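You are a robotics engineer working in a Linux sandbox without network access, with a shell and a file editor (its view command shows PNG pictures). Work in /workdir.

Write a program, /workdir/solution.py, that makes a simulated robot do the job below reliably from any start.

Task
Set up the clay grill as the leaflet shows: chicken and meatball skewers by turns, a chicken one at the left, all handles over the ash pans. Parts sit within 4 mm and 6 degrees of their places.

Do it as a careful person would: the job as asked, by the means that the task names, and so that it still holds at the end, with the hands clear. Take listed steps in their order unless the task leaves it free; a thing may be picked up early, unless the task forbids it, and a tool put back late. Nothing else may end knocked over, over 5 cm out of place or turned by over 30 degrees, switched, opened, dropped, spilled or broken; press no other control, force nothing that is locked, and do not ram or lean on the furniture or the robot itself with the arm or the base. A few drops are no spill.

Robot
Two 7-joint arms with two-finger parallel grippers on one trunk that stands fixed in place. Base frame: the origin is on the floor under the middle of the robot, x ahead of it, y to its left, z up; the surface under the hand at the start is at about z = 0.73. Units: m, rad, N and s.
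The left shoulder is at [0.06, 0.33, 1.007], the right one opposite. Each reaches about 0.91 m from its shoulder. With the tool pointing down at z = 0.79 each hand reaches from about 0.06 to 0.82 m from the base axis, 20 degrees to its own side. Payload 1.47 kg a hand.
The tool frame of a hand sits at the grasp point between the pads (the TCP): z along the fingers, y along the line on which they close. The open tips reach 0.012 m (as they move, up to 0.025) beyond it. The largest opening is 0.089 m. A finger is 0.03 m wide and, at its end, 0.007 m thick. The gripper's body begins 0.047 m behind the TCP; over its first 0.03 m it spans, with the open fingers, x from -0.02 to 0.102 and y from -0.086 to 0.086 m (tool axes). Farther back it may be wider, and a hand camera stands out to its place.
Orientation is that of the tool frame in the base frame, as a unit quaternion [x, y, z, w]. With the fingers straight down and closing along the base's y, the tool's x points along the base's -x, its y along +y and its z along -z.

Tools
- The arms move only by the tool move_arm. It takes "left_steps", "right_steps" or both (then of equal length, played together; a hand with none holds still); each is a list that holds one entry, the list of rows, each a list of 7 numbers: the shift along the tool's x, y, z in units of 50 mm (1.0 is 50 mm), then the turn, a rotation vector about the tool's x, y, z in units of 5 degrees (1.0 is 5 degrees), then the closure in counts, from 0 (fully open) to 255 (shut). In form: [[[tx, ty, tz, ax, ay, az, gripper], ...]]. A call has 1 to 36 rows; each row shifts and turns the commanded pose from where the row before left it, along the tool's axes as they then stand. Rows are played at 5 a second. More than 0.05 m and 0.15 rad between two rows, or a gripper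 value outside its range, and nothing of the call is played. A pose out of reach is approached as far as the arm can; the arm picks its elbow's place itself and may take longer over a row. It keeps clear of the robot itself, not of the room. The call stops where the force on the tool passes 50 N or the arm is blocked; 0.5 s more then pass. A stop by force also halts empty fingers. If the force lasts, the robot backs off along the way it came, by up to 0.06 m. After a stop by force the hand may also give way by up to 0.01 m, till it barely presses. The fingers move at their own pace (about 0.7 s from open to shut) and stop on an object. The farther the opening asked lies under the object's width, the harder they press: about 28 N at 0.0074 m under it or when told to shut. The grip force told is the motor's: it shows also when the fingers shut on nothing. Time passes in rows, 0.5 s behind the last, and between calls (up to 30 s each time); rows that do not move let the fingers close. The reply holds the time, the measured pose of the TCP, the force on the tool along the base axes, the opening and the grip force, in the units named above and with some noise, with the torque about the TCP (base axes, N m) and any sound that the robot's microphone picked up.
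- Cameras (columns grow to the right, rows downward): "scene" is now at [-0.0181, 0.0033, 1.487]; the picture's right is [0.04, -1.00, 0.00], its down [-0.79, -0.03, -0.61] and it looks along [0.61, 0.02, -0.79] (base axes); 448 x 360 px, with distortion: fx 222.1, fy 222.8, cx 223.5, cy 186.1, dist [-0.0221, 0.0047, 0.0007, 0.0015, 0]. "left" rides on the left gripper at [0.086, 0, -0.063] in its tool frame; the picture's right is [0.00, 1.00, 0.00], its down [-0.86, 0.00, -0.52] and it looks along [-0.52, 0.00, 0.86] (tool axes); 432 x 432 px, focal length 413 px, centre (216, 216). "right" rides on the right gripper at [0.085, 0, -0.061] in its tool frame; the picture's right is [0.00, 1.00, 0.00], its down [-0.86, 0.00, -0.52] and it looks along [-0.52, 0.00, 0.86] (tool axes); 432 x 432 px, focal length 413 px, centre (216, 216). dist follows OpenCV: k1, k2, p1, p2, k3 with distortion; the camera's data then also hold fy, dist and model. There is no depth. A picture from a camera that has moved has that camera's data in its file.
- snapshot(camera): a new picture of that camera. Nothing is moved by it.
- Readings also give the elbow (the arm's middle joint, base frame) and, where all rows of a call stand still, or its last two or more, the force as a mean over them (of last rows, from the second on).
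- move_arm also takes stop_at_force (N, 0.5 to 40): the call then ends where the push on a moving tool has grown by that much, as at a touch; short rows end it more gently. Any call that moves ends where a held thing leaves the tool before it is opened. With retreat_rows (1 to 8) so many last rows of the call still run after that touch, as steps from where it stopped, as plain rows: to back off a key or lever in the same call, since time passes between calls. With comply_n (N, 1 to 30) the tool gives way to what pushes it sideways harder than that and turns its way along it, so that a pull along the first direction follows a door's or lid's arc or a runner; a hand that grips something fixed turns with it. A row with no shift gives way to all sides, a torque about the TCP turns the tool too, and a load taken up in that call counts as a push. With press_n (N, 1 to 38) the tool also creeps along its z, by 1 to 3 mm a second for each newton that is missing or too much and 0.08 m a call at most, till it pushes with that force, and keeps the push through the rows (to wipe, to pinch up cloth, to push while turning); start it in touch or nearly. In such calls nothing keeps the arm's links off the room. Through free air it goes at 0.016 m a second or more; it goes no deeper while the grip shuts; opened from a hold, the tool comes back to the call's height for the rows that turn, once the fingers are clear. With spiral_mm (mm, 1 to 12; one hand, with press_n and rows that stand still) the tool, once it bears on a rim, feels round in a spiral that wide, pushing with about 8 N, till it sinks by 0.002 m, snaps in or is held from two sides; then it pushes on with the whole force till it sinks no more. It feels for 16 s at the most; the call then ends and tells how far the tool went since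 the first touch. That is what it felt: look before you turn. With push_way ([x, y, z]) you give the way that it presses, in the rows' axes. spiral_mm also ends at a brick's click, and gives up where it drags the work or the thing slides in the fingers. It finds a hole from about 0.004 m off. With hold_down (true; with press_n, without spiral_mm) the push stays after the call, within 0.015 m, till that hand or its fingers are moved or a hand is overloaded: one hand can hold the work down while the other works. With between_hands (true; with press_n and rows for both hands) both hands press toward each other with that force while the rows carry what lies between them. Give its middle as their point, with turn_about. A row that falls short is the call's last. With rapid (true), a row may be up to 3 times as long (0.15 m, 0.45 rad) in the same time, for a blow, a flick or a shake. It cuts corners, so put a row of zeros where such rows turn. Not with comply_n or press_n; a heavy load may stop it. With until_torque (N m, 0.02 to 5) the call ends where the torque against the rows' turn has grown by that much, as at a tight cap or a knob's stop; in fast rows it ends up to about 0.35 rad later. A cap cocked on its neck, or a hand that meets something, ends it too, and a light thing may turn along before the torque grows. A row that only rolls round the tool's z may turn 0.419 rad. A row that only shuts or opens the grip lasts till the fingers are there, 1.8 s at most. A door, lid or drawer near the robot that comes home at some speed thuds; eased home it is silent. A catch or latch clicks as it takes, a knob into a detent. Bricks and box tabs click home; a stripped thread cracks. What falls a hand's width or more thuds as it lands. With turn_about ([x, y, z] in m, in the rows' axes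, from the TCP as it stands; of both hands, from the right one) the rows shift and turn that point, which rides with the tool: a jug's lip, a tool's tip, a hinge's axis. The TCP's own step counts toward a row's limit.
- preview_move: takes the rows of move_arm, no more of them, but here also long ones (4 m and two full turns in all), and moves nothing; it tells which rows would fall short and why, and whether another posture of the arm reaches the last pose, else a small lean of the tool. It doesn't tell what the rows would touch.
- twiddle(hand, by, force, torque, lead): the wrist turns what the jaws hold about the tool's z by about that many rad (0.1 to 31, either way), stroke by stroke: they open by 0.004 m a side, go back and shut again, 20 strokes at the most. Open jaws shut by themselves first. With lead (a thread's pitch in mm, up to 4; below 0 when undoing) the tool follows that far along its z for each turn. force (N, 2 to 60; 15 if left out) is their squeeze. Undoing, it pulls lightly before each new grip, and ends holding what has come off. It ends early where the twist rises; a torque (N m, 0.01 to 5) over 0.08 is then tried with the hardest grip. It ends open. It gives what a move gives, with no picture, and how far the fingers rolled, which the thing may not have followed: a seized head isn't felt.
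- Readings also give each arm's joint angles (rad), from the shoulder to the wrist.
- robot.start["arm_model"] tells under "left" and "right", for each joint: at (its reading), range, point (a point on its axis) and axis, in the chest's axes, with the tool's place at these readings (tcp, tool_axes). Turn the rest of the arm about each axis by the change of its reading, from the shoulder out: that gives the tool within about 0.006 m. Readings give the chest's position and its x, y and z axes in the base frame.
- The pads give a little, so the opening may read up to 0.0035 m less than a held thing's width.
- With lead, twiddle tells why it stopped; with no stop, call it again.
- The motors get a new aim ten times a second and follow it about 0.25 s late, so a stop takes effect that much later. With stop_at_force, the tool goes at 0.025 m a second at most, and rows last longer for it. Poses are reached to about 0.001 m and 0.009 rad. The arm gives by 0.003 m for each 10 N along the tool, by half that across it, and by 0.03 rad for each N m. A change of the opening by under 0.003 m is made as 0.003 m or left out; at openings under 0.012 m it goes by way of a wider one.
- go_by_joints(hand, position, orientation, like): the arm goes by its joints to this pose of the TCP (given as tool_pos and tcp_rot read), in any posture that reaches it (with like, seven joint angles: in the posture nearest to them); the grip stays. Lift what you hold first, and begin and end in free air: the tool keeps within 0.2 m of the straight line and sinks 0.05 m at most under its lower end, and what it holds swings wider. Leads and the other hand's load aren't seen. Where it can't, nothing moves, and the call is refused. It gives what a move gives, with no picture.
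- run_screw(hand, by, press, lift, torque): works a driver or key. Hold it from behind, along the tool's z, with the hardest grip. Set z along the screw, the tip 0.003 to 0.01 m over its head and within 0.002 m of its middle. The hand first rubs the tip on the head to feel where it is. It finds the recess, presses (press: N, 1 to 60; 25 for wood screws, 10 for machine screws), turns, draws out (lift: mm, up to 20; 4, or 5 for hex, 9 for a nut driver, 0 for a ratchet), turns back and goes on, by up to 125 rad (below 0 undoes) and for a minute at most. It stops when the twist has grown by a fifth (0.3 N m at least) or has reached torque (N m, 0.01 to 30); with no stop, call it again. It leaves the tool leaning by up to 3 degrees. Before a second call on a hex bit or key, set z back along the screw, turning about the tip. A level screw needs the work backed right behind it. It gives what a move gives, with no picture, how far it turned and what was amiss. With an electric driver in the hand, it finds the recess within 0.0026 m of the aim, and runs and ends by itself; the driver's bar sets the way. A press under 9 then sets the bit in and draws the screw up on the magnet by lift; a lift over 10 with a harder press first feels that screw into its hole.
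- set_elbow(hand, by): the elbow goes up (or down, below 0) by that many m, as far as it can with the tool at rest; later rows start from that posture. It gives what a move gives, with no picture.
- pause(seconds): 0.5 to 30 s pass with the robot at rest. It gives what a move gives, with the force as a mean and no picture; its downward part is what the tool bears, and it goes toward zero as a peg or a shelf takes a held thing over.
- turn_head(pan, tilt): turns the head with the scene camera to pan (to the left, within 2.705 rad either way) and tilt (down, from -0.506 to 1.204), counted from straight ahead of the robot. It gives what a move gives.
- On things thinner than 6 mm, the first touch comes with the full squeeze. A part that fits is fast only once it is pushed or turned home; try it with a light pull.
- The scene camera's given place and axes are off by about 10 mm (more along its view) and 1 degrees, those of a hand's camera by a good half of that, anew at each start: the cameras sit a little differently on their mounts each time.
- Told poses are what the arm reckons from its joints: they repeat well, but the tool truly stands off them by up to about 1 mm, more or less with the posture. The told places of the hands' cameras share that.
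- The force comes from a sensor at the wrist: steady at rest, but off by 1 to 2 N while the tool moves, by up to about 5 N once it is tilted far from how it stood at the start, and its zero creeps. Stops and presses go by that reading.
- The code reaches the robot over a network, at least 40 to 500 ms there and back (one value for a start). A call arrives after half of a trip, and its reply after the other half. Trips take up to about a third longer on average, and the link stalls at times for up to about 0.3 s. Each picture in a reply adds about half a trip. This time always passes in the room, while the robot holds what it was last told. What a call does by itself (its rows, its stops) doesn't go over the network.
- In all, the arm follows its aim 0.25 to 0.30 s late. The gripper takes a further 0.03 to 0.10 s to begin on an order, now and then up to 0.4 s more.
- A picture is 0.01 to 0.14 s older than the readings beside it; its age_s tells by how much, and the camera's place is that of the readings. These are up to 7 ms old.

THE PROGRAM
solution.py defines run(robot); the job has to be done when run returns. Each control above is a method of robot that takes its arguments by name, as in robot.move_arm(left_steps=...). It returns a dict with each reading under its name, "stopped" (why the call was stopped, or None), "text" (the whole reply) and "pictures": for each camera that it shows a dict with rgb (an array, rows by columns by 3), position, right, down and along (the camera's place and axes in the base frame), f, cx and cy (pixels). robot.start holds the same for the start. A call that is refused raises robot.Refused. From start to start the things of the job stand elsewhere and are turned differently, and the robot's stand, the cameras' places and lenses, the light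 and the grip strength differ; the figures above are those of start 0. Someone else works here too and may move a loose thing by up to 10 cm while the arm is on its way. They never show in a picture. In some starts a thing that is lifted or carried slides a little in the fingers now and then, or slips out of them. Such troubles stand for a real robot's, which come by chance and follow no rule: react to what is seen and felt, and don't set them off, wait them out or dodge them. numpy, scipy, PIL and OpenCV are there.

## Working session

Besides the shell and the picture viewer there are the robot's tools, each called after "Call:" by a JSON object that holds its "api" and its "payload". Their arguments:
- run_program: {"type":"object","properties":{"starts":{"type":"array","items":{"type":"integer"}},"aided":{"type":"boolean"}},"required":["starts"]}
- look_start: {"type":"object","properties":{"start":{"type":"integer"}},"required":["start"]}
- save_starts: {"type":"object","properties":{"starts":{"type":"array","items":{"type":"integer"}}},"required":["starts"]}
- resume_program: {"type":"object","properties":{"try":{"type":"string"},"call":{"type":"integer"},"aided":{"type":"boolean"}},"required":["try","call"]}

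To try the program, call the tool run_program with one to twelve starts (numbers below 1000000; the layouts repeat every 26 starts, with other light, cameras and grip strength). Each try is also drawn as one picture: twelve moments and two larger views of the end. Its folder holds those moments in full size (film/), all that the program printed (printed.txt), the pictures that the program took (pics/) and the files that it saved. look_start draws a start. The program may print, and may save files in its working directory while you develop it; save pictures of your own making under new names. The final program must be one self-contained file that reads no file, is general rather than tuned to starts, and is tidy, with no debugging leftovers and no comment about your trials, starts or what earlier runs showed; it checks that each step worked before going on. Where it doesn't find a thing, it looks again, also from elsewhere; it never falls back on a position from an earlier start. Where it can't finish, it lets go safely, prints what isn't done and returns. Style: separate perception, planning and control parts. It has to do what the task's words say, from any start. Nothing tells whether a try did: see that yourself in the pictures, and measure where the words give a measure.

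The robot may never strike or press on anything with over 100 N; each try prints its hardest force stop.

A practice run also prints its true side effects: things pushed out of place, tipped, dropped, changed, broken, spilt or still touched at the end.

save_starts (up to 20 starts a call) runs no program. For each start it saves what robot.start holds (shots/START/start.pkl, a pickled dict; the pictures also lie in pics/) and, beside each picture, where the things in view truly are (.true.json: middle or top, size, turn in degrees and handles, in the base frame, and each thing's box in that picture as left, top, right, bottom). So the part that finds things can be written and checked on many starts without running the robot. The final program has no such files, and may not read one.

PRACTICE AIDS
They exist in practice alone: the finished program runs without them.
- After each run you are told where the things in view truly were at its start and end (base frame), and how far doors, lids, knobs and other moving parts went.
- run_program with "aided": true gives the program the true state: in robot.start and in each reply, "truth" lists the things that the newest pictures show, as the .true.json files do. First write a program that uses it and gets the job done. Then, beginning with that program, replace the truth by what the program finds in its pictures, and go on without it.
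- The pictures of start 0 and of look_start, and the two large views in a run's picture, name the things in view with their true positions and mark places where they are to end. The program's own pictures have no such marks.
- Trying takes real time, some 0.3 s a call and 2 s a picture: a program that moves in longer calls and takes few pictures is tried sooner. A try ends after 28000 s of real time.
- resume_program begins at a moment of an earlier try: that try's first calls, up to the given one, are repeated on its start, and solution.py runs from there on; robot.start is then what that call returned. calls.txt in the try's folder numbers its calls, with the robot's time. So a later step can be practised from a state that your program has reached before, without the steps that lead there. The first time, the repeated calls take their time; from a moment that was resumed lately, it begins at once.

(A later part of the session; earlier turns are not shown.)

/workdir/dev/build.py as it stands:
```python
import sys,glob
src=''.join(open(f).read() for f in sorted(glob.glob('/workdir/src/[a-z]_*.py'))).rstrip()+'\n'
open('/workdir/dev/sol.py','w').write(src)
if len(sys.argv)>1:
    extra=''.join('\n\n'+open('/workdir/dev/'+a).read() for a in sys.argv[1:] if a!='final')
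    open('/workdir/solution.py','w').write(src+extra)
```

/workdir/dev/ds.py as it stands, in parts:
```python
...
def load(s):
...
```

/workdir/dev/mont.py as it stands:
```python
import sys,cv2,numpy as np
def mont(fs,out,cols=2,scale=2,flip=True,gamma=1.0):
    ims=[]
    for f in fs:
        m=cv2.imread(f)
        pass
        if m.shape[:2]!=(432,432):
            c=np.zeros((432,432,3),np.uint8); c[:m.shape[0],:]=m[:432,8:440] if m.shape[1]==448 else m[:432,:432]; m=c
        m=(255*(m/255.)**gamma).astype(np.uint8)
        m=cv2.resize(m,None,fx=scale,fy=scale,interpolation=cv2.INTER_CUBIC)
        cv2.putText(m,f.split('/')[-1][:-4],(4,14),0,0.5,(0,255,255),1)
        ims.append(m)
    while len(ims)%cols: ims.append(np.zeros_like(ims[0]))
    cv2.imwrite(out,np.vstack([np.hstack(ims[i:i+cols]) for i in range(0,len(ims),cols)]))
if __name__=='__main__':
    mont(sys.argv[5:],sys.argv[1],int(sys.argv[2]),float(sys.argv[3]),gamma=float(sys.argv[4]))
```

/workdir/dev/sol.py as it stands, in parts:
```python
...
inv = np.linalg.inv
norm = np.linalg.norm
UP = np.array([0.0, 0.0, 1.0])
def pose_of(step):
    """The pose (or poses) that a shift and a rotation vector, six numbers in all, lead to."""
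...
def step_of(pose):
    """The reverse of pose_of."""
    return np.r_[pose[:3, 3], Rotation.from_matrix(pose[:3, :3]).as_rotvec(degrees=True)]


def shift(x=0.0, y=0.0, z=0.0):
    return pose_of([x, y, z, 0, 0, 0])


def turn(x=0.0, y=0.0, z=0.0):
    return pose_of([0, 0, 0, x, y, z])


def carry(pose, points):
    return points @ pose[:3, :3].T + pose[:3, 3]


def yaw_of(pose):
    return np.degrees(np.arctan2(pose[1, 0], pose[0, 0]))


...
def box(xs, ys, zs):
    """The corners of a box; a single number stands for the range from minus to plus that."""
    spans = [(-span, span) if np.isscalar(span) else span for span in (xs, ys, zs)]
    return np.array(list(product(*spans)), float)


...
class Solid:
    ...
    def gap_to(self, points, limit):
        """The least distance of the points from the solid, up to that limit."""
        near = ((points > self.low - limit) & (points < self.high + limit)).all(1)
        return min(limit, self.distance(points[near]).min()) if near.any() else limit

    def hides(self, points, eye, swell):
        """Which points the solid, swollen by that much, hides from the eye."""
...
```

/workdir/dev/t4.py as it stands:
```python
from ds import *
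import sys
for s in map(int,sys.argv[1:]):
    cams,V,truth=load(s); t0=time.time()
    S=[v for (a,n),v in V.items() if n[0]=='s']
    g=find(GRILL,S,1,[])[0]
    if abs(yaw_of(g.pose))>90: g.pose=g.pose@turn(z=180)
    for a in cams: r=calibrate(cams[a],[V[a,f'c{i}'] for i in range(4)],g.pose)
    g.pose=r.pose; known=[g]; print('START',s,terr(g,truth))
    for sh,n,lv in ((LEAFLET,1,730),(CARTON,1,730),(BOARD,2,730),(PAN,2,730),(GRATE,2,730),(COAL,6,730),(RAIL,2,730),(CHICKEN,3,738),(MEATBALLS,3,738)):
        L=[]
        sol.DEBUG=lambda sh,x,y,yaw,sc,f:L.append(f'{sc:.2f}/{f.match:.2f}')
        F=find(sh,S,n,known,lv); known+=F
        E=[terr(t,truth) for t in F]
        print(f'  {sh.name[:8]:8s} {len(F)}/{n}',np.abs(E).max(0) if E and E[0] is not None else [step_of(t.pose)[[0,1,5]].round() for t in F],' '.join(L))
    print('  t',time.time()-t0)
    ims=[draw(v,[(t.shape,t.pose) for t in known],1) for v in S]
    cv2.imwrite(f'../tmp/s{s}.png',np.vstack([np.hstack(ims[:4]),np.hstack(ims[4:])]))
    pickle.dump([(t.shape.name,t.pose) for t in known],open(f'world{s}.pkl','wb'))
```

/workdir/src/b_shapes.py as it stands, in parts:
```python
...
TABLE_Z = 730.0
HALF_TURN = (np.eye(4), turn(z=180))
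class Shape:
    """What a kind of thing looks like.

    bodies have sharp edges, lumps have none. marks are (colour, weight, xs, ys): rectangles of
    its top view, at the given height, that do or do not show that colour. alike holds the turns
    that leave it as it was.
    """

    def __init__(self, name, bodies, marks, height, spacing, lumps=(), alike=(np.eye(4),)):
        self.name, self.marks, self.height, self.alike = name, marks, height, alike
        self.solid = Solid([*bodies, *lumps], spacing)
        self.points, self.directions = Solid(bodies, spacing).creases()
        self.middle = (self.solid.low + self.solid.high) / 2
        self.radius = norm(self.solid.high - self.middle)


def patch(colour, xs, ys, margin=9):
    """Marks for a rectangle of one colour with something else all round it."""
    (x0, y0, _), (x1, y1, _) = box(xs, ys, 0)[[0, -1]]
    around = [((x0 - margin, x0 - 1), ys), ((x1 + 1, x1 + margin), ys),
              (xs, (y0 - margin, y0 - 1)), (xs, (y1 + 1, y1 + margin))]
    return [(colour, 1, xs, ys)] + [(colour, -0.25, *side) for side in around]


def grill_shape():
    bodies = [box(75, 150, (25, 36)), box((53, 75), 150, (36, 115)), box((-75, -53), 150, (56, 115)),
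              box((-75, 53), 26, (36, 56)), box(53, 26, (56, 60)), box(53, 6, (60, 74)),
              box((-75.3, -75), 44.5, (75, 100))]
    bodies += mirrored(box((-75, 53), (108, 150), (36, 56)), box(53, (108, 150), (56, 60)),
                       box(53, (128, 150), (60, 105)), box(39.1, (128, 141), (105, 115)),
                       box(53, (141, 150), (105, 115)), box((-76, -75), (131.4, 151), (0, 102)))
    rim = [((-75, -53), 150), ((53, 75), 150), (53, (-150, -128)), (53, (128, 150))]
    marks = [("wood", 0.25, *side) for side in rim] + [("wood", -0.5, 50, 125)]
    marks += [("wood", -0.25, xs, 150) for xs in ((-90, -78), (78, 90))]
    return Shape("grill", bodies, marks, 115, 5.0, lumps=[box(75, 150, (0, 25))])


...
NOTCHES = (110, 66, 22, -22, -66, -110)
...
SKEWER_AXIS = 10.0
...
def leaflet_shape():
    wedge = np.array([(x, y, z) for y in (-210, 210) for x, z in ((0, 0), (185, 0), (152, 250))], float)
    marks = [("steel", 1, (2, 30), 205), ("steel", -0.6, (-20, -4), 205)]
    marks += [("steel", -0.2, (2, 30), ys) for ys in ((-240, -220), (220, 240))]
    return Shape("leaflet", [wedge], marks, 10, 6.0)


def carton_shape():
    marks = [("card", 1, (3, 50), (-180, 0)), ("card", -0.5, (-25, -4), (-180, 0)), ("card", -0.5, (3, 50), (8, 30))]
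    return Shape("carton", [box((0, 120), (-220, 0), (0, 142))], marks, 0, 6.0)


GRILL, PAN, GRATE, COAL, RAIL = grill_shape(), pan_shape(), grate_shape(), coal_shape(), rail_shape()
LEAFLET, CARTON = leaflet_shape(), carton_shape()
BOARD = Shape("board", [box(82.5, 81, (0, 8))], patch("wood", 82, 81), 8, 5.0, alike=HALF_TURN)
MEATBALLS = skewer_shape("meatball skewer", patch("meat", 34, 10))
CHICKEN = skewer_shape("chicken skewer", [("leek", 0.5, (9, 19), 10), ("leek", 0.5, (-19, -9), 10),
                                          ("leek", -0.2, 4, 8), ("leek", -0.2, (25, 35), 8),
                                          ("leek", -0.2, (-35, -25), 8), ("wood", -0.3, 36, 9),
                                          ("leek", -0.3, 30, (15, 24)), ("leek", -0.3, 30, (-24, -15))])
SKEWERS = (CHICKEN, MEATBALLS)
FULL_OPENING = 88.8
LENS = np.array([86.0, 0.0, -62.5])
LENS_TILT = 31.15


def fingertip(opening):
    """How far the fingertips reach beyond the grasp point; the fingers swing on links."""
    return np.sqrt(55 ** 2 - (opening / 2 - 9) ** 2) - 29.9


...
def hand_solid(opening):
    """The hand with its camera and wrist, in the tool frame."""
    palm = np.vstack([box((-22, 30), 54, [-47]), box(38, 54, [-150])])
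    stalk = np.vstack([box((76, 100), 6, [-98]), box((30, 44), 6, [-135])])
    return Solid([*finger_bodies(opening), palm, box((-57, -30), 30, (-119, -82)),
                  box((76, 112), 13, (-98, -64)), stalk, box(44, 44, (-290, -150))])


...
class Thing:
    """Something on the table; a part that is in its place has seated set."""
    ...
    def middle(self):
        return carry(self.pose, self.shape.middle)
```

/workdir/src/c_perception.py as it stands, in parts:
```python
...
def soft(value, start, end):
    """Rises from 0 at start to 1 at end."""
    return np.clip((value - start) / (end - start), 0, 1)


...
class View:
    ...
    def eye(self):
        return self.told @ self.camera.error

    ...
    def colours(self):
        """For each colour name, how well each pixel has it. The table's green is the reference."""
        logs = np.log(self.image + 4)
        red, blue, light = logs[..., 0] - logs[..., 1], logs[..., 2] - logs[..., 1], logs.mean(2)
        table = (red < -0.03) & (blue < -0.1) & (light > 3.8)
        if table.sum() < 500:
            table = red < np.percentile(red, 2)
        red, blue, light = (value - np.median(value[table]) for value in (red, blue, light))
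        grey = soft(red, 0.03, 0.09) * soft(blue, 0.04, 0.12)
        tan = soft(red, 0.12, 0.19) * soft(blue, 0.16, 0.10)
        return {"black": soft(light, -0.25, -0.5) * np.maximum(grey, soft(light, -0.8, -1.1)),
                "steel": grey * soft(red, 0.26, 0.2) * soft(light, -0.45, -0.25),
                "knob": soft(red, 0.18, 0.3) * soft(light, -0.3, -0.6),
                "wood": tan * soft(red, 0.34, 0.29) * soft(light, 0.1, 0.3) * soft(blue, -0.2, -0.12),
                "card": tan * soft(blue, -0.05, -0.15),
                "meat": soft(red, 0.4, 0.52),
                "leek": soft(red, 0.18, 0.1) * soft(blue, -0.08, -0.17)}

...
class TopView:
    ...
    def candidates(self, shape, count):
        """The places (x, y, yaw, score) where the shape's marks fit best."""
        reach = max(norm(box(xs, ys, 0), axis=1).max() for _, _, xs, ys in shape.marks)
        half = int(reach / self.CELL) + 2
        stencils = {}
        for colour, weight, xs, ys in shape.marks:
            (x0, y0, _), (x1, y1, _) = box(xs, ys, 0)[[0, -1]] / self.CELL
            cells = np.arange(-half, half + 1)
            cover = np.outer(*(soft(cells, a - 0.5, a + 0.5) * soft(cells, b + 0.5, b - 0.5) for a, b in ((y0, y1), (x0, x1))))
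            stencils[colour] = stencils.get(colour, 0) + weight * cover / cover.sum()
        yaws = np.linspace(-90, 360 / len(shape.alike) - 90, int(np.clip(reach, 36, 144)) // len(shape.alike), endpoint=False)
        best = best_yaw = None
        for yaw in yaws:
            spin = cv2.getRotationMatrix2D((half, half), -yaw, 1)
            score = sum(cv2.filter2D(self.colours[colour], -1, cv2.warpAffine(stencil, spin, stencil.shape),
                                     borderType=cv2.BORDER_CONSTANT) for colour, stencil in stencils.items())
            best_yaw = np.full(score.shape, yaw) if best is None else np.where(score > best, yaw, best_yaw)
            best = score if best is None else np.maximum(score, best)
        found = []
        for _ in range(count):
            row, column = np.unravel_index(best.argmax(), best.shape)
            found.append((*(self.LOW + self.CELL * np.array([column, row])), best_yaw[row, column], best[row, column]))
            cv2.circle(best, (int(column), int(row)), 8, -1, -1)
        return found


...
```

View /workdir/tmp/a.png

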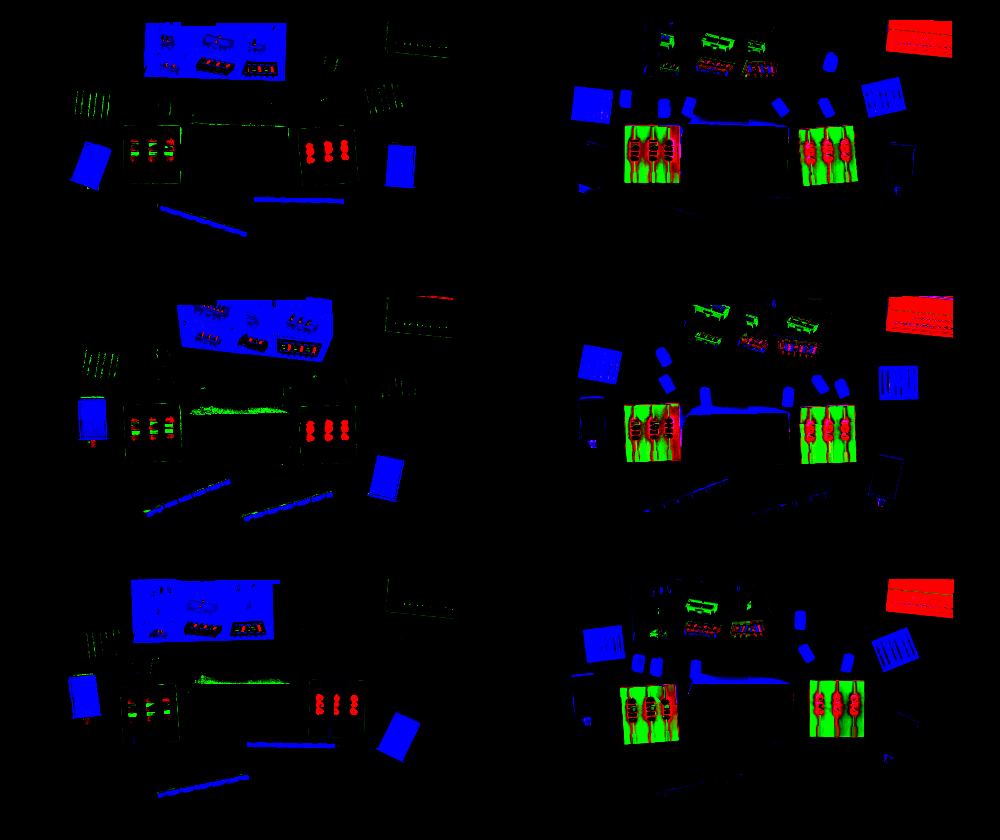

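View /workdir/tmp/s6.png

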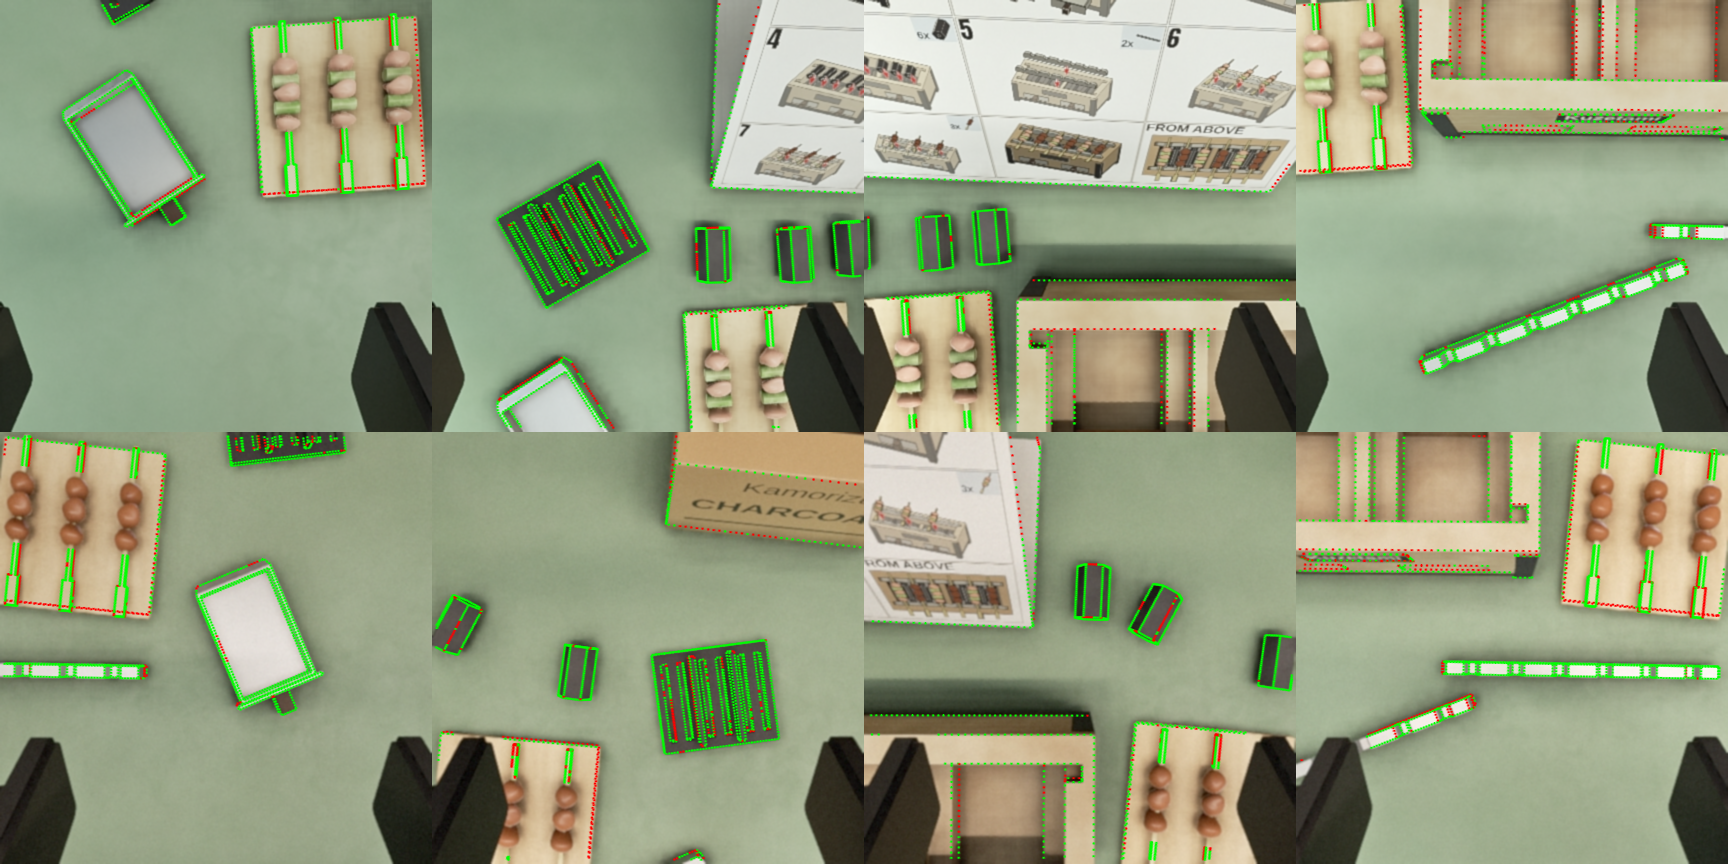

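```bash
cd /workdir/src && python3 - <<'E'
s=open('b_shapes.py').read()
s=s.replace('''    that leave it as it was.
    """

    def __init__(self, name, bodies, marks, height, spacing, lumps=(), alike=(np.eye(4),)):
        self.name, self.marks, self.height, self.alike = name, marks, height, alike
''','''    that leave it as it was. A facing thing has its front toward the robot.
    """

    def __init__(self, name, bodies, marks, height, spacing, lumps=(), alike=HALF_TURN[:1], facing=False):
        self.name, self.marks, self.height, self.alike = name, marks, height, alike
        self.yaw_span = 120 if facing else 360 / len(alike)
''')
s=s.replace('lumps=[box(75, 150, (0, 25))])','lumps=[box(75, 150, (0, 25))], facing=True)')
s=s.replace('(152, 250)','(148, 257)').replace('[wedge], marks, 10, 6.0)','[wedge], marks, 10, 6.0, facing=True)')
s=s.replace('marks, 0, 6.0)','marks, 0, 6.0, facing=True)').replace('"card"','"tan"')
s=s.replace('[box(82.5, 81, (0, 8))], patch("wood", 82, 81)','[box(85, 81.5, (0, 8))], patch("tan", 85, 81)')
s=s.replace('''    palm = np.vstack([box((-22, 30), 54, [-47]), box(38, 54, [-150])])''','''    palm = np.vstack([box((-23, 32), 56, [-45]), box(40, 56, [-150])])''')
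s=s.replace('''box((-57, -30), 30, (-119, -82)),
                  box((76, 112), 13, (-98, -64))''','''box((-59, -30), 30, (-121, -80)),
                  box((73, 114), 15, (-100, -58))''')
s=s.replace('LENS = np.array([86.0, 0.0, -62.5])\nLENS_TILT = 31.15\n','')
open('b_shapes.py','w').write(s)
s=open('c_perception.py').read()
s=s.replace('"card": tan * soft(blue, -0.05, -0.15),','"tan": tan * soft(light, -0.45, -0.25),')
s=s.replace("yaws = np.linspace(-90, 360 / len(shape.alike) - 90, int(np.clip(reach, 36, 144)) // len(shape.alike), endpoint=False)","yaws = np.arange(-shape.yaw_span / 2, shape.yaw_span / 2, np.clip(360 / reach, 2.5, 10))")
open('c_perception.py','w').write(s)
E
cat > d_planning.py <<'E'
# ------------------------------------------------------------------------------------------------
# Planning
# ------------------------------------------------------------------------------------------------

POINT_DOWN = turn(x=180)
WRIST_REACH, WRIST_BACK, WRIST_ASIDE, WRIST_RADIUS = 641.0, 247.0, 76.0, 55.0
RELEASE_PLAY = 7.0


@dataclass
class Seat:
    """A part's place. The part comes home from entry, an offset in the axes of the place."""
    shape: Shape
    pose: np.ndarray
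    entry: np.ndarray
    hover: np.ndarray


def leaflet_steps():
    """The seats in the grill's frame, in the leaflet's order, each with a name."""
    def seat(shape, x, y, z, entry, hover):
        way = np.array([-1.0, 0, 0]) if shape is PAN else UP
        return Seat(shape, shift(x, y, z), way * entry, way * hover)

    steps = [(f"{side} ash pan", seat(PAN, -75, y, 36.4, 130, 145)) for side, y in (("left", 67), ("right", -67))]
    steps += [(f"{side} fire grate", seat(GRATE, 0, y, 60, 58, 70)) for side, y in (("right", -67), ("left", 67))]
    lanes = [side * (67 + y) for side in (1, -1) for y in (0, 40.3, -40.3)]
    steps += [(f"charcoal stick {i + 1}", seat(COAL, 0, y, 66, 17, 62)) for i, y in enumerate(lanes)]
    steps += [(f"{side} rail", seat(RAIL, x, 0, 105, 12.5, 22)) for side, x in (("rear", 46), ("front", -46))]
    for first, shape in enumerate(SKEWERS):
        steps += [(f"{shape.name} in notch {i + 1}", seat(shape, 0, NOTCHES[i], 121 - SKEWER_AXIS, 12, 30))
                  for i in range(first, 6, 2)]
    return steps


@dataclass
class Grasp:
    """The tool's pose in a part's frame, the part's width there, and how little it is liked."""
    pose: np.ndarray
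    width: float
    cost: float


def pinch(yaw, tilt, width, floor, cost, front=None, face=None, along=0.0):
    """A grasp whose fingers reach down to the height floor.

    Either the fingers' front edge stands at front, or the patch of the pads that lies between the
    two heights of face is centred at along.
    """
    lean = turn(y=-tilt) @ POINT_DOWN
    pad = carry(lean, np.array(list(product(np.linspace(-16, 16, 33), [0], fingertip(width) - np.arange(40)))))
    height = floor - pad[:, 2].min()
    if front is None:
        ahead = along - pad[(pad[:, 2] + height > face[0]) & (pad[:, 2] + height < face[1]), 0].mean()
    else:
        ahead = front - pad[:, 0].max()
    return Grasp(turn(z=yaw) @ shift(ahead, 0, height) @ lean, width, cost)


def all_grasps():
    skewer = [pinch(0, tilt, 10, 3.5, tilt / 20, front=-78.5) for tilt in (0, 10, 20)]
    coal = [pinch(90, tilt, 51.5, floor, abs(tilt) / 20 + floor / 10, face=(0, 28))
            for tilt in (0, 10, -10, 20, -20) for floor in (10, 13, 16)]
    coal += [pinch(90, tilt, 51.5, 4, 1 + abs(tilt) / 20, face=(0, 28)) for tilt in (30, -30, 45, -45)]
    coal += [pinch(0, tilt, 33, 3, abs(tilt) / 30 + abs(along) / 12, face=(13, 16), along=along)
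             for tilt in (-20, -10, 0, 8, 16, 24, 32, 40, 50) for along in (0, 8, -8, 16, -16)]
    return {PAN: [pinch(0, tilt, 16, 2.5, tilt / 20, front=-4.8) for tilt in (10, 15, 20, 25, 30, 40)],
            GRATE: [pinch(0, tilt, 45, 8.5, abs(tilt - 10) / 20 + abs(along) / 10, face=(6, 20), along=along)
                    for tilt in (-15, 0, 10, 18, 25, 32, 40, 48) for along in (0, 10, -10, -20)],
            COAL: coal,
            RAIL: [pinch(90, tilt, 12, 12.5, abs(tilt) / 10 + abs(along) / 12, face=(0, 22), along=along)
                   for tilt in (0, 8, -8, 16, -16) for along in (0, 44, -44)],
            CHICKEN: skewer, MEATBALLS: skewer}


GRASPS = all_grasps()


def stance_of(tool):
    """A tool pose as position, lean about x and y, and yaw. The arm can move straight in these."""
    axis = np.cross(-UP, tool[:3, 2])
    lean = axis / max(norm(axis), 1e-9) * np.degrees(np.arccos(np.clip(-tool[2, 2], -1, 1)))
    return np.r_[tool[:3, 3], lean[:2], yaw_of(turn(*-lean) @ tool)]


def tool_at(stance):
    return pose_of([*stance[:5], 0]) @ turn(z=stance[5]) @ POINT_DOWN


def clearance(solid, pose, things, limit):
    """How far the solid at that pose stays from the things, up to the limit; -1 if in the table."""
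    points = carry(pose, solid.frame_points)
    low, high = points.min(0) - limit, points.max(0) + limit
    gap = limit if points[:, 2].min() > TABLE_Z - 0.5 else -1.0
    for thing in things:
        other = thing.shape.solid
        corners = carry(thing.pose, other.corners)
        if gap > 0 and (corners.min(0) < high).all() and (corners.max(0) > low).all():
            gap = min(other.gap_to(carry(inv(thing.pose), points), gap), solid.gap_to(carry(inv(pose), corners), gap))
    return gap


@dataclass
class Transfer:
    """How to take a thing to a goal. hold is the tool's pose in the thing's frame."""
    hold: np.ndarray
    width: float
    opening: float
    goal: Seat
    cost: float


class Planner:
    """Finds poses and ways that one arm can reach and that keep clear of the things."""

    def __init__(self, shoulder, things):
        self.shoulder, self.things = shoulder, things

    def wrist(self, tool):
        axis = tool[:3, 2]
        flange = tool[:3, 3] - WRIST_BACK * axis
        aside = (self.shoulder - flange) - (self.shoulder - flange) @ axis * axis
        return flange + WRIST_ASIDE * aside / max(norm(aside), 1.0)

    def overreach(self, tool):
        return norm(self.wrist(tool) - self.shoulder) - WRIST_REACH

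    def bearing(self, point):
        return np.degrees(np.arctan2(*(point - self.shoulder)[1::-1]))

    def twist(self, tool):
        return abs(stance_of(tool)[5] - self.bearing(tool[:3, 3]))

    def room(self, tool, opening, limit, leave_out=None):
        """The clearance of the hand and the wrist at that pose; -1 if it is out of reach."""
        if self.overreach(tool) > 0 or self.twist(tool) > 140:
            return -1.0
        things = [thing for thing in self.things if thing is not leave_out]
        wrist = self.wrist(tool)
        forearm = np.linspace(wrist, wrist + 0.25 * (self.shoulder - wrist), 5)
        gaps = [thing.shape.solid.gap_to(carry(inv(thing.pose), forearm), WRIST_RADIUS + limit) for thing in things]
        gap = min([wrist[2] - TABLE_Z, *gaps]) - WRIST_RADIUS
        return min(gap, clearance(hand_solid(round(opening)), tool, things, limit))

    def _strain(self, tool, gap):
        return (self.twist(tool) / 100) ** 2 + soft(self.overreach(tool), -25, 0) + 3 * soft(gap, 7, 0) ** 2

    def _passage(self, tool, offset, opening, thing):
        """The least clearance on the straight way from the tool's pose to that offset."""
        gap = 7.0
        for share in (0, 0.3, 0.6, 1):
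            if gap > 0:
                gap = min(gap, self.room(shift(*offset * share) @ tool, opening, gap, thing))
        return gap

    def pickups(self, thing):
        """The ways to take hold of the thing where it lies: (grasp, hold, opening, cost)."""
        found = []
        for grasp, same in product(GRASPS[thing.shape], thing.shape.alike):
            tool = thing.pose @ same @ grasp.pose
            options = []
            for play, cost in ((16, 0.0), (8, 0.7)):
                gap = self._passage(tool, UP * 45, grasp.width + play, thing)
                if gap > 1.5:
                    options.append((grasp, same @ grasp.pose, grasp.width + play, grasp.cost + cost + self._strain(tool, gap)))
                if gap > 6 or self.overreach(tool) > 0:
                    break
            found += sorted(options, key=lambda option: option[3])[:1]
        return sorted(found, key=lambda option: option[3])

    def transfer(self, thing, seat, pickups=None):
        """The best way to take the thing to the seat in one grasp, or None."""
        best = None
        for grasp, hold, opening, cost in self.pickups(thing) if pickups is None else pickups:
            if best and cost > best.cost:
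                break
            for same in thing.shape.alike:
                tool = seat.pose @ same @ hold
                gap = self._passage(tool, seat.pose[:3, :3] @ seat.hover, grasp.width + RELEASE_PLAY, thing)
                total = cost + self._strain(tool, gap)
                if gap > 1.0 and (best is None or total < best.cost):
                    axes = same[:3, :3].T
                    goal = Seat(seat.shape, seat.pose @ same, axes @ seat.entry, axes @ seat.hover)
                    best = Transfer(hold, grasp.width, opening, goal, total)
        return best

    def staging(self, thing, seat, is_table, finishers):
        """A way to put the thing on a free spot of the table from which one of the finishers can seat it."""
        pickups = self.pickups(thing)
        others = [other for other in self.things if other is not thing]
        spots = [np.array([x, y, TABLE_Z]) for x in range(390, 730, 30) for y in range(-560, 600, 30)]
        spots.sort(key=lambda spot: norm(spot - thing.middle) + norm(spot - seat.pose[:3, 3]) / 2)
        tried = 0
        for spot in spots if pickups else ():
            pose = shift(*spot) @ turn(z=yaw_of(seat.pose)) @ shift(*-thing.shape.middle[:2])
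            if not is_table(spot) or clearance(thing.shape.solid, pose, others, 45) < 45:
                continue
            plan = self.transfer(thing, Seat(thing.shape, pose, UP * 6, UP * 25), pickups[:8])
            staged = Thing(thing.shape, pose)
            if plan and any(Planner(other.shoulder, others).transfer(staged, seat) for other in finishers):
                plan.cost += 10
                return plan
            tried += 1
            if tried > 40:
                break
        return None

    def viewpoint(self, camera, point, distances, stances, opening):
        """A pose from which the camera sees the point; stances are (lean x, lean y, yaw) to try."""
        mount = camera.mount @ camera.error
        blinds = [thing for thing in self.things if thing.shape.solid.high[2] > 100]
        for stance, distance in product(stances, distances):
            tool = tool_at([0, 0, 0, *stance])
            tool = shift(*point - carry(tool @ mount, UP * distance)) @ tool
            lens = (tool @ mount)[:3, 3]
            hidden = any(t.shape.solid.hides(carry(inv(t.pose), point[None]), carry(inv(t.pose), lens), 0)[0] for t in blinds)
            if not hidden and self.room(tool, opening, 12) >= 12:
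                return tool
        return None

    def leaning(self, point, lean, yaw):
        """The stance with that yaw whose fingers lean away from the shoulder."""
        bearing = np.radians(self.bearing(point))
        return lean * np.sin(bearing), -lean * np.cos(bearing), yaw

    def in_reach(self, tool):
        """The pose, drawn toward the shoulder as far as is needed to reach it."""
        for _ in range(3):
            inward = (self.shoulder - self.wrist(tool)) * [1, 1, 0]
            tool = shift(*inward / norm(inward) * max(0, self.overreach(tool))) @ tool
        return tool

    def line(self, start, end, shares):
        first, last = stance_of(start), stance_of(end)
        return [self.in_reach(tool_at(first + (last - first) * share)) for share in shares]

    def route(self, start, goal, opening, load=None, load_pose=None):
        """Corner poses from start to goal. load is a held thing, at load_pose in the tool frame."""
        others = [thing for thing in self.things if thing is not load]

        def gap(tool):
            hand = self.room(shift(*self._slack(tool)) @ tool, opening, 15, load)
            return min(hand, clearance(load.shape.solid, tool @ load_pose, others, 15)) if load and hand > 0 else hand

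        wanted = [np.clip(gap(end) - 1.5, 0.2, 12) for end in (start, goal)]
        best, best_margin = None, -np.inf
        for back, height in product((0, 70), (0, 90, 130, 170, 210, 260, 320)):
            corners = [start, *(self.in_reach(shift(-back, 0, max(0, TABLE_Z + height - end[2, 3])) @ end)
                                for end in (start, goal)), goal]
            margin = np.inf
            for first, last in zip(corners, corners[1:]):
                count = int(way_length(first, last, 14, 5)) + 1
                for tool in self.line(first, last, (np.arange(count) + 0.5) / count):
                    aside = [norm((tool - end)[:2, 3]) + way_length(tool, end, np.inf, 0.5) for end in (start, goal)]
                    margin = min(margin, gap(tool) - min(12, *(w + 0.3 * a for w, a in zip(wanted, aside))))
                    if margin < min(0, best_margin):
                        break
            if margin > best_margin:
                best, best_margin = corners[1:], margin
            if margin >= 0:
                break
        return best

    def _slack(self, tool):
        inward = (self.shoulder - tool[:3, 3]) * [1, 1, 0]
        return inward / norm(inward) * (0.3 if self.overreach(tool) > -0.1 else 0)


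def way_length(start, end, unit_shift, unit_turn):
    """The way between two tool poses in steps of that shift or that turn, whichever takes more."""
    change = stance_of(end) - stance_of(start)
    return max(norm(change[:3]) / unit_shift, norm(change[3:]) / unit_turn)


E
cat > ../dev/t6.py <<'E'
from ds import *
import sys,glob
SH={s.name:s for s in(GRILL,PAN,GRATE,COAL,RAIL,CHICKEN,MEATBALLS,BOARD,LEAFLET,CARTON)}
for s in map(int,sys.argv[1:]):
    things=[Thing(SH[n],P) for n,P in pickle.load(open(f'world{s}.pkl','rb'))]
    PL={'L':Planner(np.array([60,330,1007.]),things),'R':Planner(np.array([60,-330,1007.]),things)}
    out=[];t0=time.time()
    for name,seat in leaflet_steps():
        seat=Seat(seat.shape,things[0].pose@seat.pose,seat.entry,seat.hover)
        part=min((t for t in things if t.shape is seat.shape and not t.seated),key=lambda t:abs(t.middle[1]-(seat.pose[1,3]-things[0].pose[1,3])*100))
        for _ in range(2):
            plans=[(p.transfer(part,seat),k) for k,p in PL.items()]; st=''
            if not any(p for p,k in plans): plans=[(p.staging(part,seat,lambda q:True,PL.values()),k) for k,p in PL.items()]; st='*'
            plans=[p for p in plans if p[0]]
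            if not plans: out.append(f'FAIL {name} {step_of(part.pose).round()}'); break
            p,k=min(plans,key=lambda p:p[0].cost)
            out.append(f'{name.split()[1][:2]}{k}{st}{np.degrees(np.arccos(-p.hold[2,2])):.0f}/{p.cost%10:.1f}')
            part.pose=p.goal.pose
            if not st: break
        part.pose=seat.pose; part.seated=True
    print(s,' '.join(out),round(time.time()-t0))
E
cd ../dev; python3 build.py; export OMP_NUM_THREADS=1; (python3 t4.py 0 1 3; python3 t6.py 0 1 3) > ../tmp/o1 2>&1 & (python3 t4.py 5 6 8 10; python3 t6.py 5 6 8 10) > ../tmp/o2 2>&1; wait; cat ../tmp/o1 ../tmp/o2 | grep -v -E "^  (ash|fire|charc|skewer|chick|meat|t )|START"
```

```text
  leaflet  1/1 [array([843., 135.,  -2.])] 0.73/0.95 0.67/0.95 0.61/0.95 0.56/0.68
  carton   1/1 [array([ 931., -380.,   -7.])] 0.91/0.47 0.91/0.38 0.85/0.38 0.82/0.76
  board    2/2 [array([615., 323.,  -0.]), array([ 612., -206.,    6.])] 0.82/0.82 0.74/0.82 0.61/0.48 0.55/0.82 0.53/0.56
  leaflet  1/1 [array([829.,  79.,   4.])] 0.70/0.58 0.64/0.73 0.54/0.82 0.53/0.52
  carton   1/1 [array([ 932., -380.,   -7.])] 0.91/0.34 0.88/0.40 0.85/0.37 0.84/0.77
  board    2/2 [array([ 626., -223.,    4.]), array([619., 325.,   3.])] 0.78/0.81 0.75/0.86 0.57/0.49 0.56/0.81 0.54/0.49
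  leaflet  1/1 [array([823., 102.,   4.])] 0.70/0.73 0.68/0.75 0.57/0.75 0.55/0.73
  carton   1/1 [array([ 932., -377.,   -7.])] 0.92/0.34 0.89/0.44 0.83/0.33 0.83/0.70
  board    2/2 [array([606., 324.,  -3.]), array([ 606., -215.,   -2.])] 0.79/0.86 0.76/0.72 0.56/0.85 0.55/0.52 0.53/0.66
0 asL15/1.0 asR15/0.9 fiR10/0.1 fiL10/0.1 stL*8/0.3 stL20/3.4 stL0/4.0 FAIL charcoal stick 3 [760. 210. 730.   0.   0. -18.] stR*50/1.9 stR20/3.5 stR0/4.0 FAIL charcoal stick 6 [757. -63. 730.   0.   0.  36.] raL0/1.9 raR0/1.6 skL10/1.0 skL10/1.0 skL20/1.2 skR10/1.2 skR10/1.1 skR10/1.1 5
1 asL15/1.0 asR15/1.0 fiR18/0.6 fiL10/0.0 stL*8/1.3 stL20/3.4 stL0/4.5 stL*8/2.1 stR20/2.9 stR20/3.6 stR*32/1.3 stR0/3.7 stR20/4.6 raR16/5.8 raR0/1.6 skL10/1.0 skL10/1.0 skL10/1.1 skR10/1.2 skR10/1.1 skR10/1.1 6
3 asL15/1.2 asR15/0.9 fiR32/3.9 fiL32/3.0 stL20/3.3 stL0/3.8 stL10/3.9 stR20/3.1 stR10/4.7 FAIL charcoal stick 6 [757. -75. 730.   0.   0. -27.] raL0/2.2 raL0/1.7 skL10/1.0 skL10/1.0 skL10/1.1 skR10/1.2 skR10/1.1 skR10/1.1 3
  leaflet  1/1 [array([857.,  29.,  -6.])] 0.70/0.59 0.58/0.81 0.56/0.88 0.54/0.74
  carton   1/1 [array([ 930., -379.,   -5.])] 0.90/0.36 0.87/0.42 0.84/0.37 0.84/0.77
  board    2/2 [array([619., 321.,   2.]), array([ 614., -206.,    2.])] 0.78/0.81 0.77/0.76 0.56/0.76 0.56/0.49 0.53/0.61
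  leaflet  1/1 [array([820., 169.,  -2.])] 0.70/0.95 0.69/0.95 0.57/0.95 0.55/0.95
  carton   1/1 [array([ 931., -379.,   -7.])] 0.90/0.34 0.87/0.34 0.84/0.69 0.84/0.26
  board    2/2 [array([621., 320.,   4.]), array([ 623., -220.,   -5.])] 0.78/0.83 0.72/0.88 0.56/0.53 0.54/0.49 0.54/0.57
  leaflet  1/1 [array([845., -53.,   1.])] 0.72/0.71 0.67/0.71 0.57/0.71 0.57/0.87
  carton   1/1 [array([ 932., -380.,   -8.])] 0.88/0.39 0.83/0.69 0.79/0.35 0.78/0.40
  board    2/2 [array([600., 331.,  -2.]), array([ 628., -209.,    0.])] 0.80/0.78 0.72/0.85 0.55/0.48 0.54/0.48 0.53/0.65
  leaflet  1/1 [array([836., 168.,   2.])] 0.69/0.94 0.68/0.94 0.56/0.46 0.56/0.94
  carton   1/1 [array([ 930., -380.,   -7.])] 0.89/0.32 0.88/0.45 0.84/0.71 0.82/0.38
  board    2/2 [array([ 632., -232.,   -1.]), array([615., 330.,   4.])] 0.79/0.70 0.75/0.84 0.55/0.48 0.54/0.47 0.53/0.47
5 asL15/0.9 asR15/0.9 fiR10/0.1 fiL25/1.1 stL*32/1.2 stL20/3.4 stL0/4.0 stL*0/1.9 stL10/3.0 stR20/3.3 stR10/4.9 stR*45/5.3 stR10/3.0 raL0/2.0 raL0/1.7 skL10/1.0 skL10/1.1 FAIL chicken skewer in notch 5 [634. 268. 738.   0.   0.   2.] skR20/1.3 skR10/1.1 skR10/1.1 6
6 asL15/0.9 asR15/1.0 fiR10/0.1 fiL10/0.4 stL20/4.1 stL0/4.1 stL20/3.6 stR20/3.9 stR*24/1.7 stR0/3.7 stR*32/3.0 stR20/3.3 raL0/2.3 raL0/1.9 skL10/1.0 skL10/1.0 skL10/1.1 skL20/1.3 skR10/1.1 skR10/1.1 5
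8 asL15/0.9 asR15/1.0 fiR10/0.1 fiL25/2.1 stL20/3.5 stL*24/0.9 stL0/3.6 stL*0/0.5 stR10/2.4 stR20/4.0 stR*16/0.6 stR0/3.6 stR*24/2.2 stL10/2.4 raL0/1.8 raL0/1.8 skL10/1.0 skL10/1.1 skL10/1.1 skR20/2.7 skR10/1.1 skR10/1.0 8
10 asL15/0.9 asR15/0.9 fiR18/0.6 fiL18/1.0 stL20/3.7 stL0/4.0 stL*45/7.5 stL10/3.0 stR20/3.2 stR*16/0.7 stR0/3.7 stR*40/3.5 stR20/3.3 raR0/6.7 raR0/1.8 skL10/1.0 skL10/1.0 skL10/1.1 skR10/1.2 skR10/1.1 skR10/1.1 5
```

```bash
cd /workdir && python3 dev/mont.py tmp/a.png 2 1.8 0.7 runs/005_start0/v_grip_open.png runs/005_start0/v_grip_side.png runs/005_start0/v_grip_52.png runs/005_start0/v_grip_shut.png; grep -n -A12 "def run" runs/005_start0/solution.py | head -5; tail -32 runs/005_start0/solution.py
```

```text
56:def run(robot):
57-    st = {'r': robot.start}
58-    L, Rr = Arm(robot, 'left', st), Arm(robot, 'right', st)
59-    L.go([0.45, 0.25, 1.0]); L.flip(); Rr.go([0.45, -0.3, 1.0]); Rr.flip()
60-    # accuracy
    # accuracy
    for tgt, R in (([0.55, 0.15, 0.92], O(10, 0)), ([0.68, 0.06, 0.90], O(80, 0))):
        for i in range(4): L.go(np.array(tgt), R)
        for i in range(2):
            L.raw([[0]*7]); print('zero', L.p, st['r']['left_tcp_rot'])
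        st['r'] = robot.pause(seconds=1.0); print('pause', L.p, st['r']['left_tcp_rot'])
        for i in range(4):
            L.raw([[0.006,0,0,0,0,0.03,0]]); print('0.3mm', L.p, st['r']['left_tcp_rot'])
    # leaflet close-up
    L.go([0.6, 0.1, 0.98], O(0, 30))
    L.shot('grill_down', [0.624, 0.066, 0.845], 0.30, 0, 31)
    L.shot('behind', [0.78, 0.12, 0.73], 0.35, 0, 31)
    L.shot('leaf', [0.86, 0.1, 0.80], 0.25, 0, 75)
    L.go([0.55, 0.2, 1.0], O(0, 30))
    # side views
    L.shot('chick_down', [0.614, 0.322, 0.745], 0.22, 0, 31)
    L.shot('chick_side', [0.57, 0.376, 0.745], 0.16, 90, -25)
    L.go([0.55, 0.3, 0.9], O(0, 0))
    L.shot('rail_end', [0.419+0.14*0.298, 0.172+0.14*0.954, 0.745], 0.14, 73, -30)
    L.go([0.5, 0.3, 0.95], O(0, 0))
    Rr.shot('meat_down', [0.61, -0.205, 0.745], 0.22, 0, 31)
    Rr.shot('far_right', [0.85, -0.3, 0.73], 0.38, 0, 50)
    Rr.go([0.5, -0.3, 1.0], O(0, 0))
    # the right gripper seen by the left camera
    for nm, yaw, grip in (('open', 90, 0), ('52', 90, 105), ('shut', 90, 255), ('side', 0, 105)):
        Rr.go([0.45, -0.12, 0.93], O(yaw, 0), grip=grip); Rr.go([0.45, -0.12, 0.93], O(yaw, 0), quiet=True)
        L.shot('grip_' + nm, [0.45, -0.12, 0.98], 0.36, -90, 90, 180 if 0 else 0) if 0 else L.shot('grip_' + nm, [0.45, -0.12, 0.98], 0.36, 90, -55)
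        print(st['r']['right_gripper_width'])
    for g in (20, 60, 100, 140, 180, 200, 220, 235, 245, 255, 245, 235, 220, 200, 100):
        Rr.raw([[0]*6+[g]]); print(g, st['r']['right_gripper_width'], st['r']['right_grasp_force'], st['r']['time'])
    print(st['r']['text'])
    print(robot.preview_move(right_steps=[[[10,0,0,0,0,0,0]]]))
```

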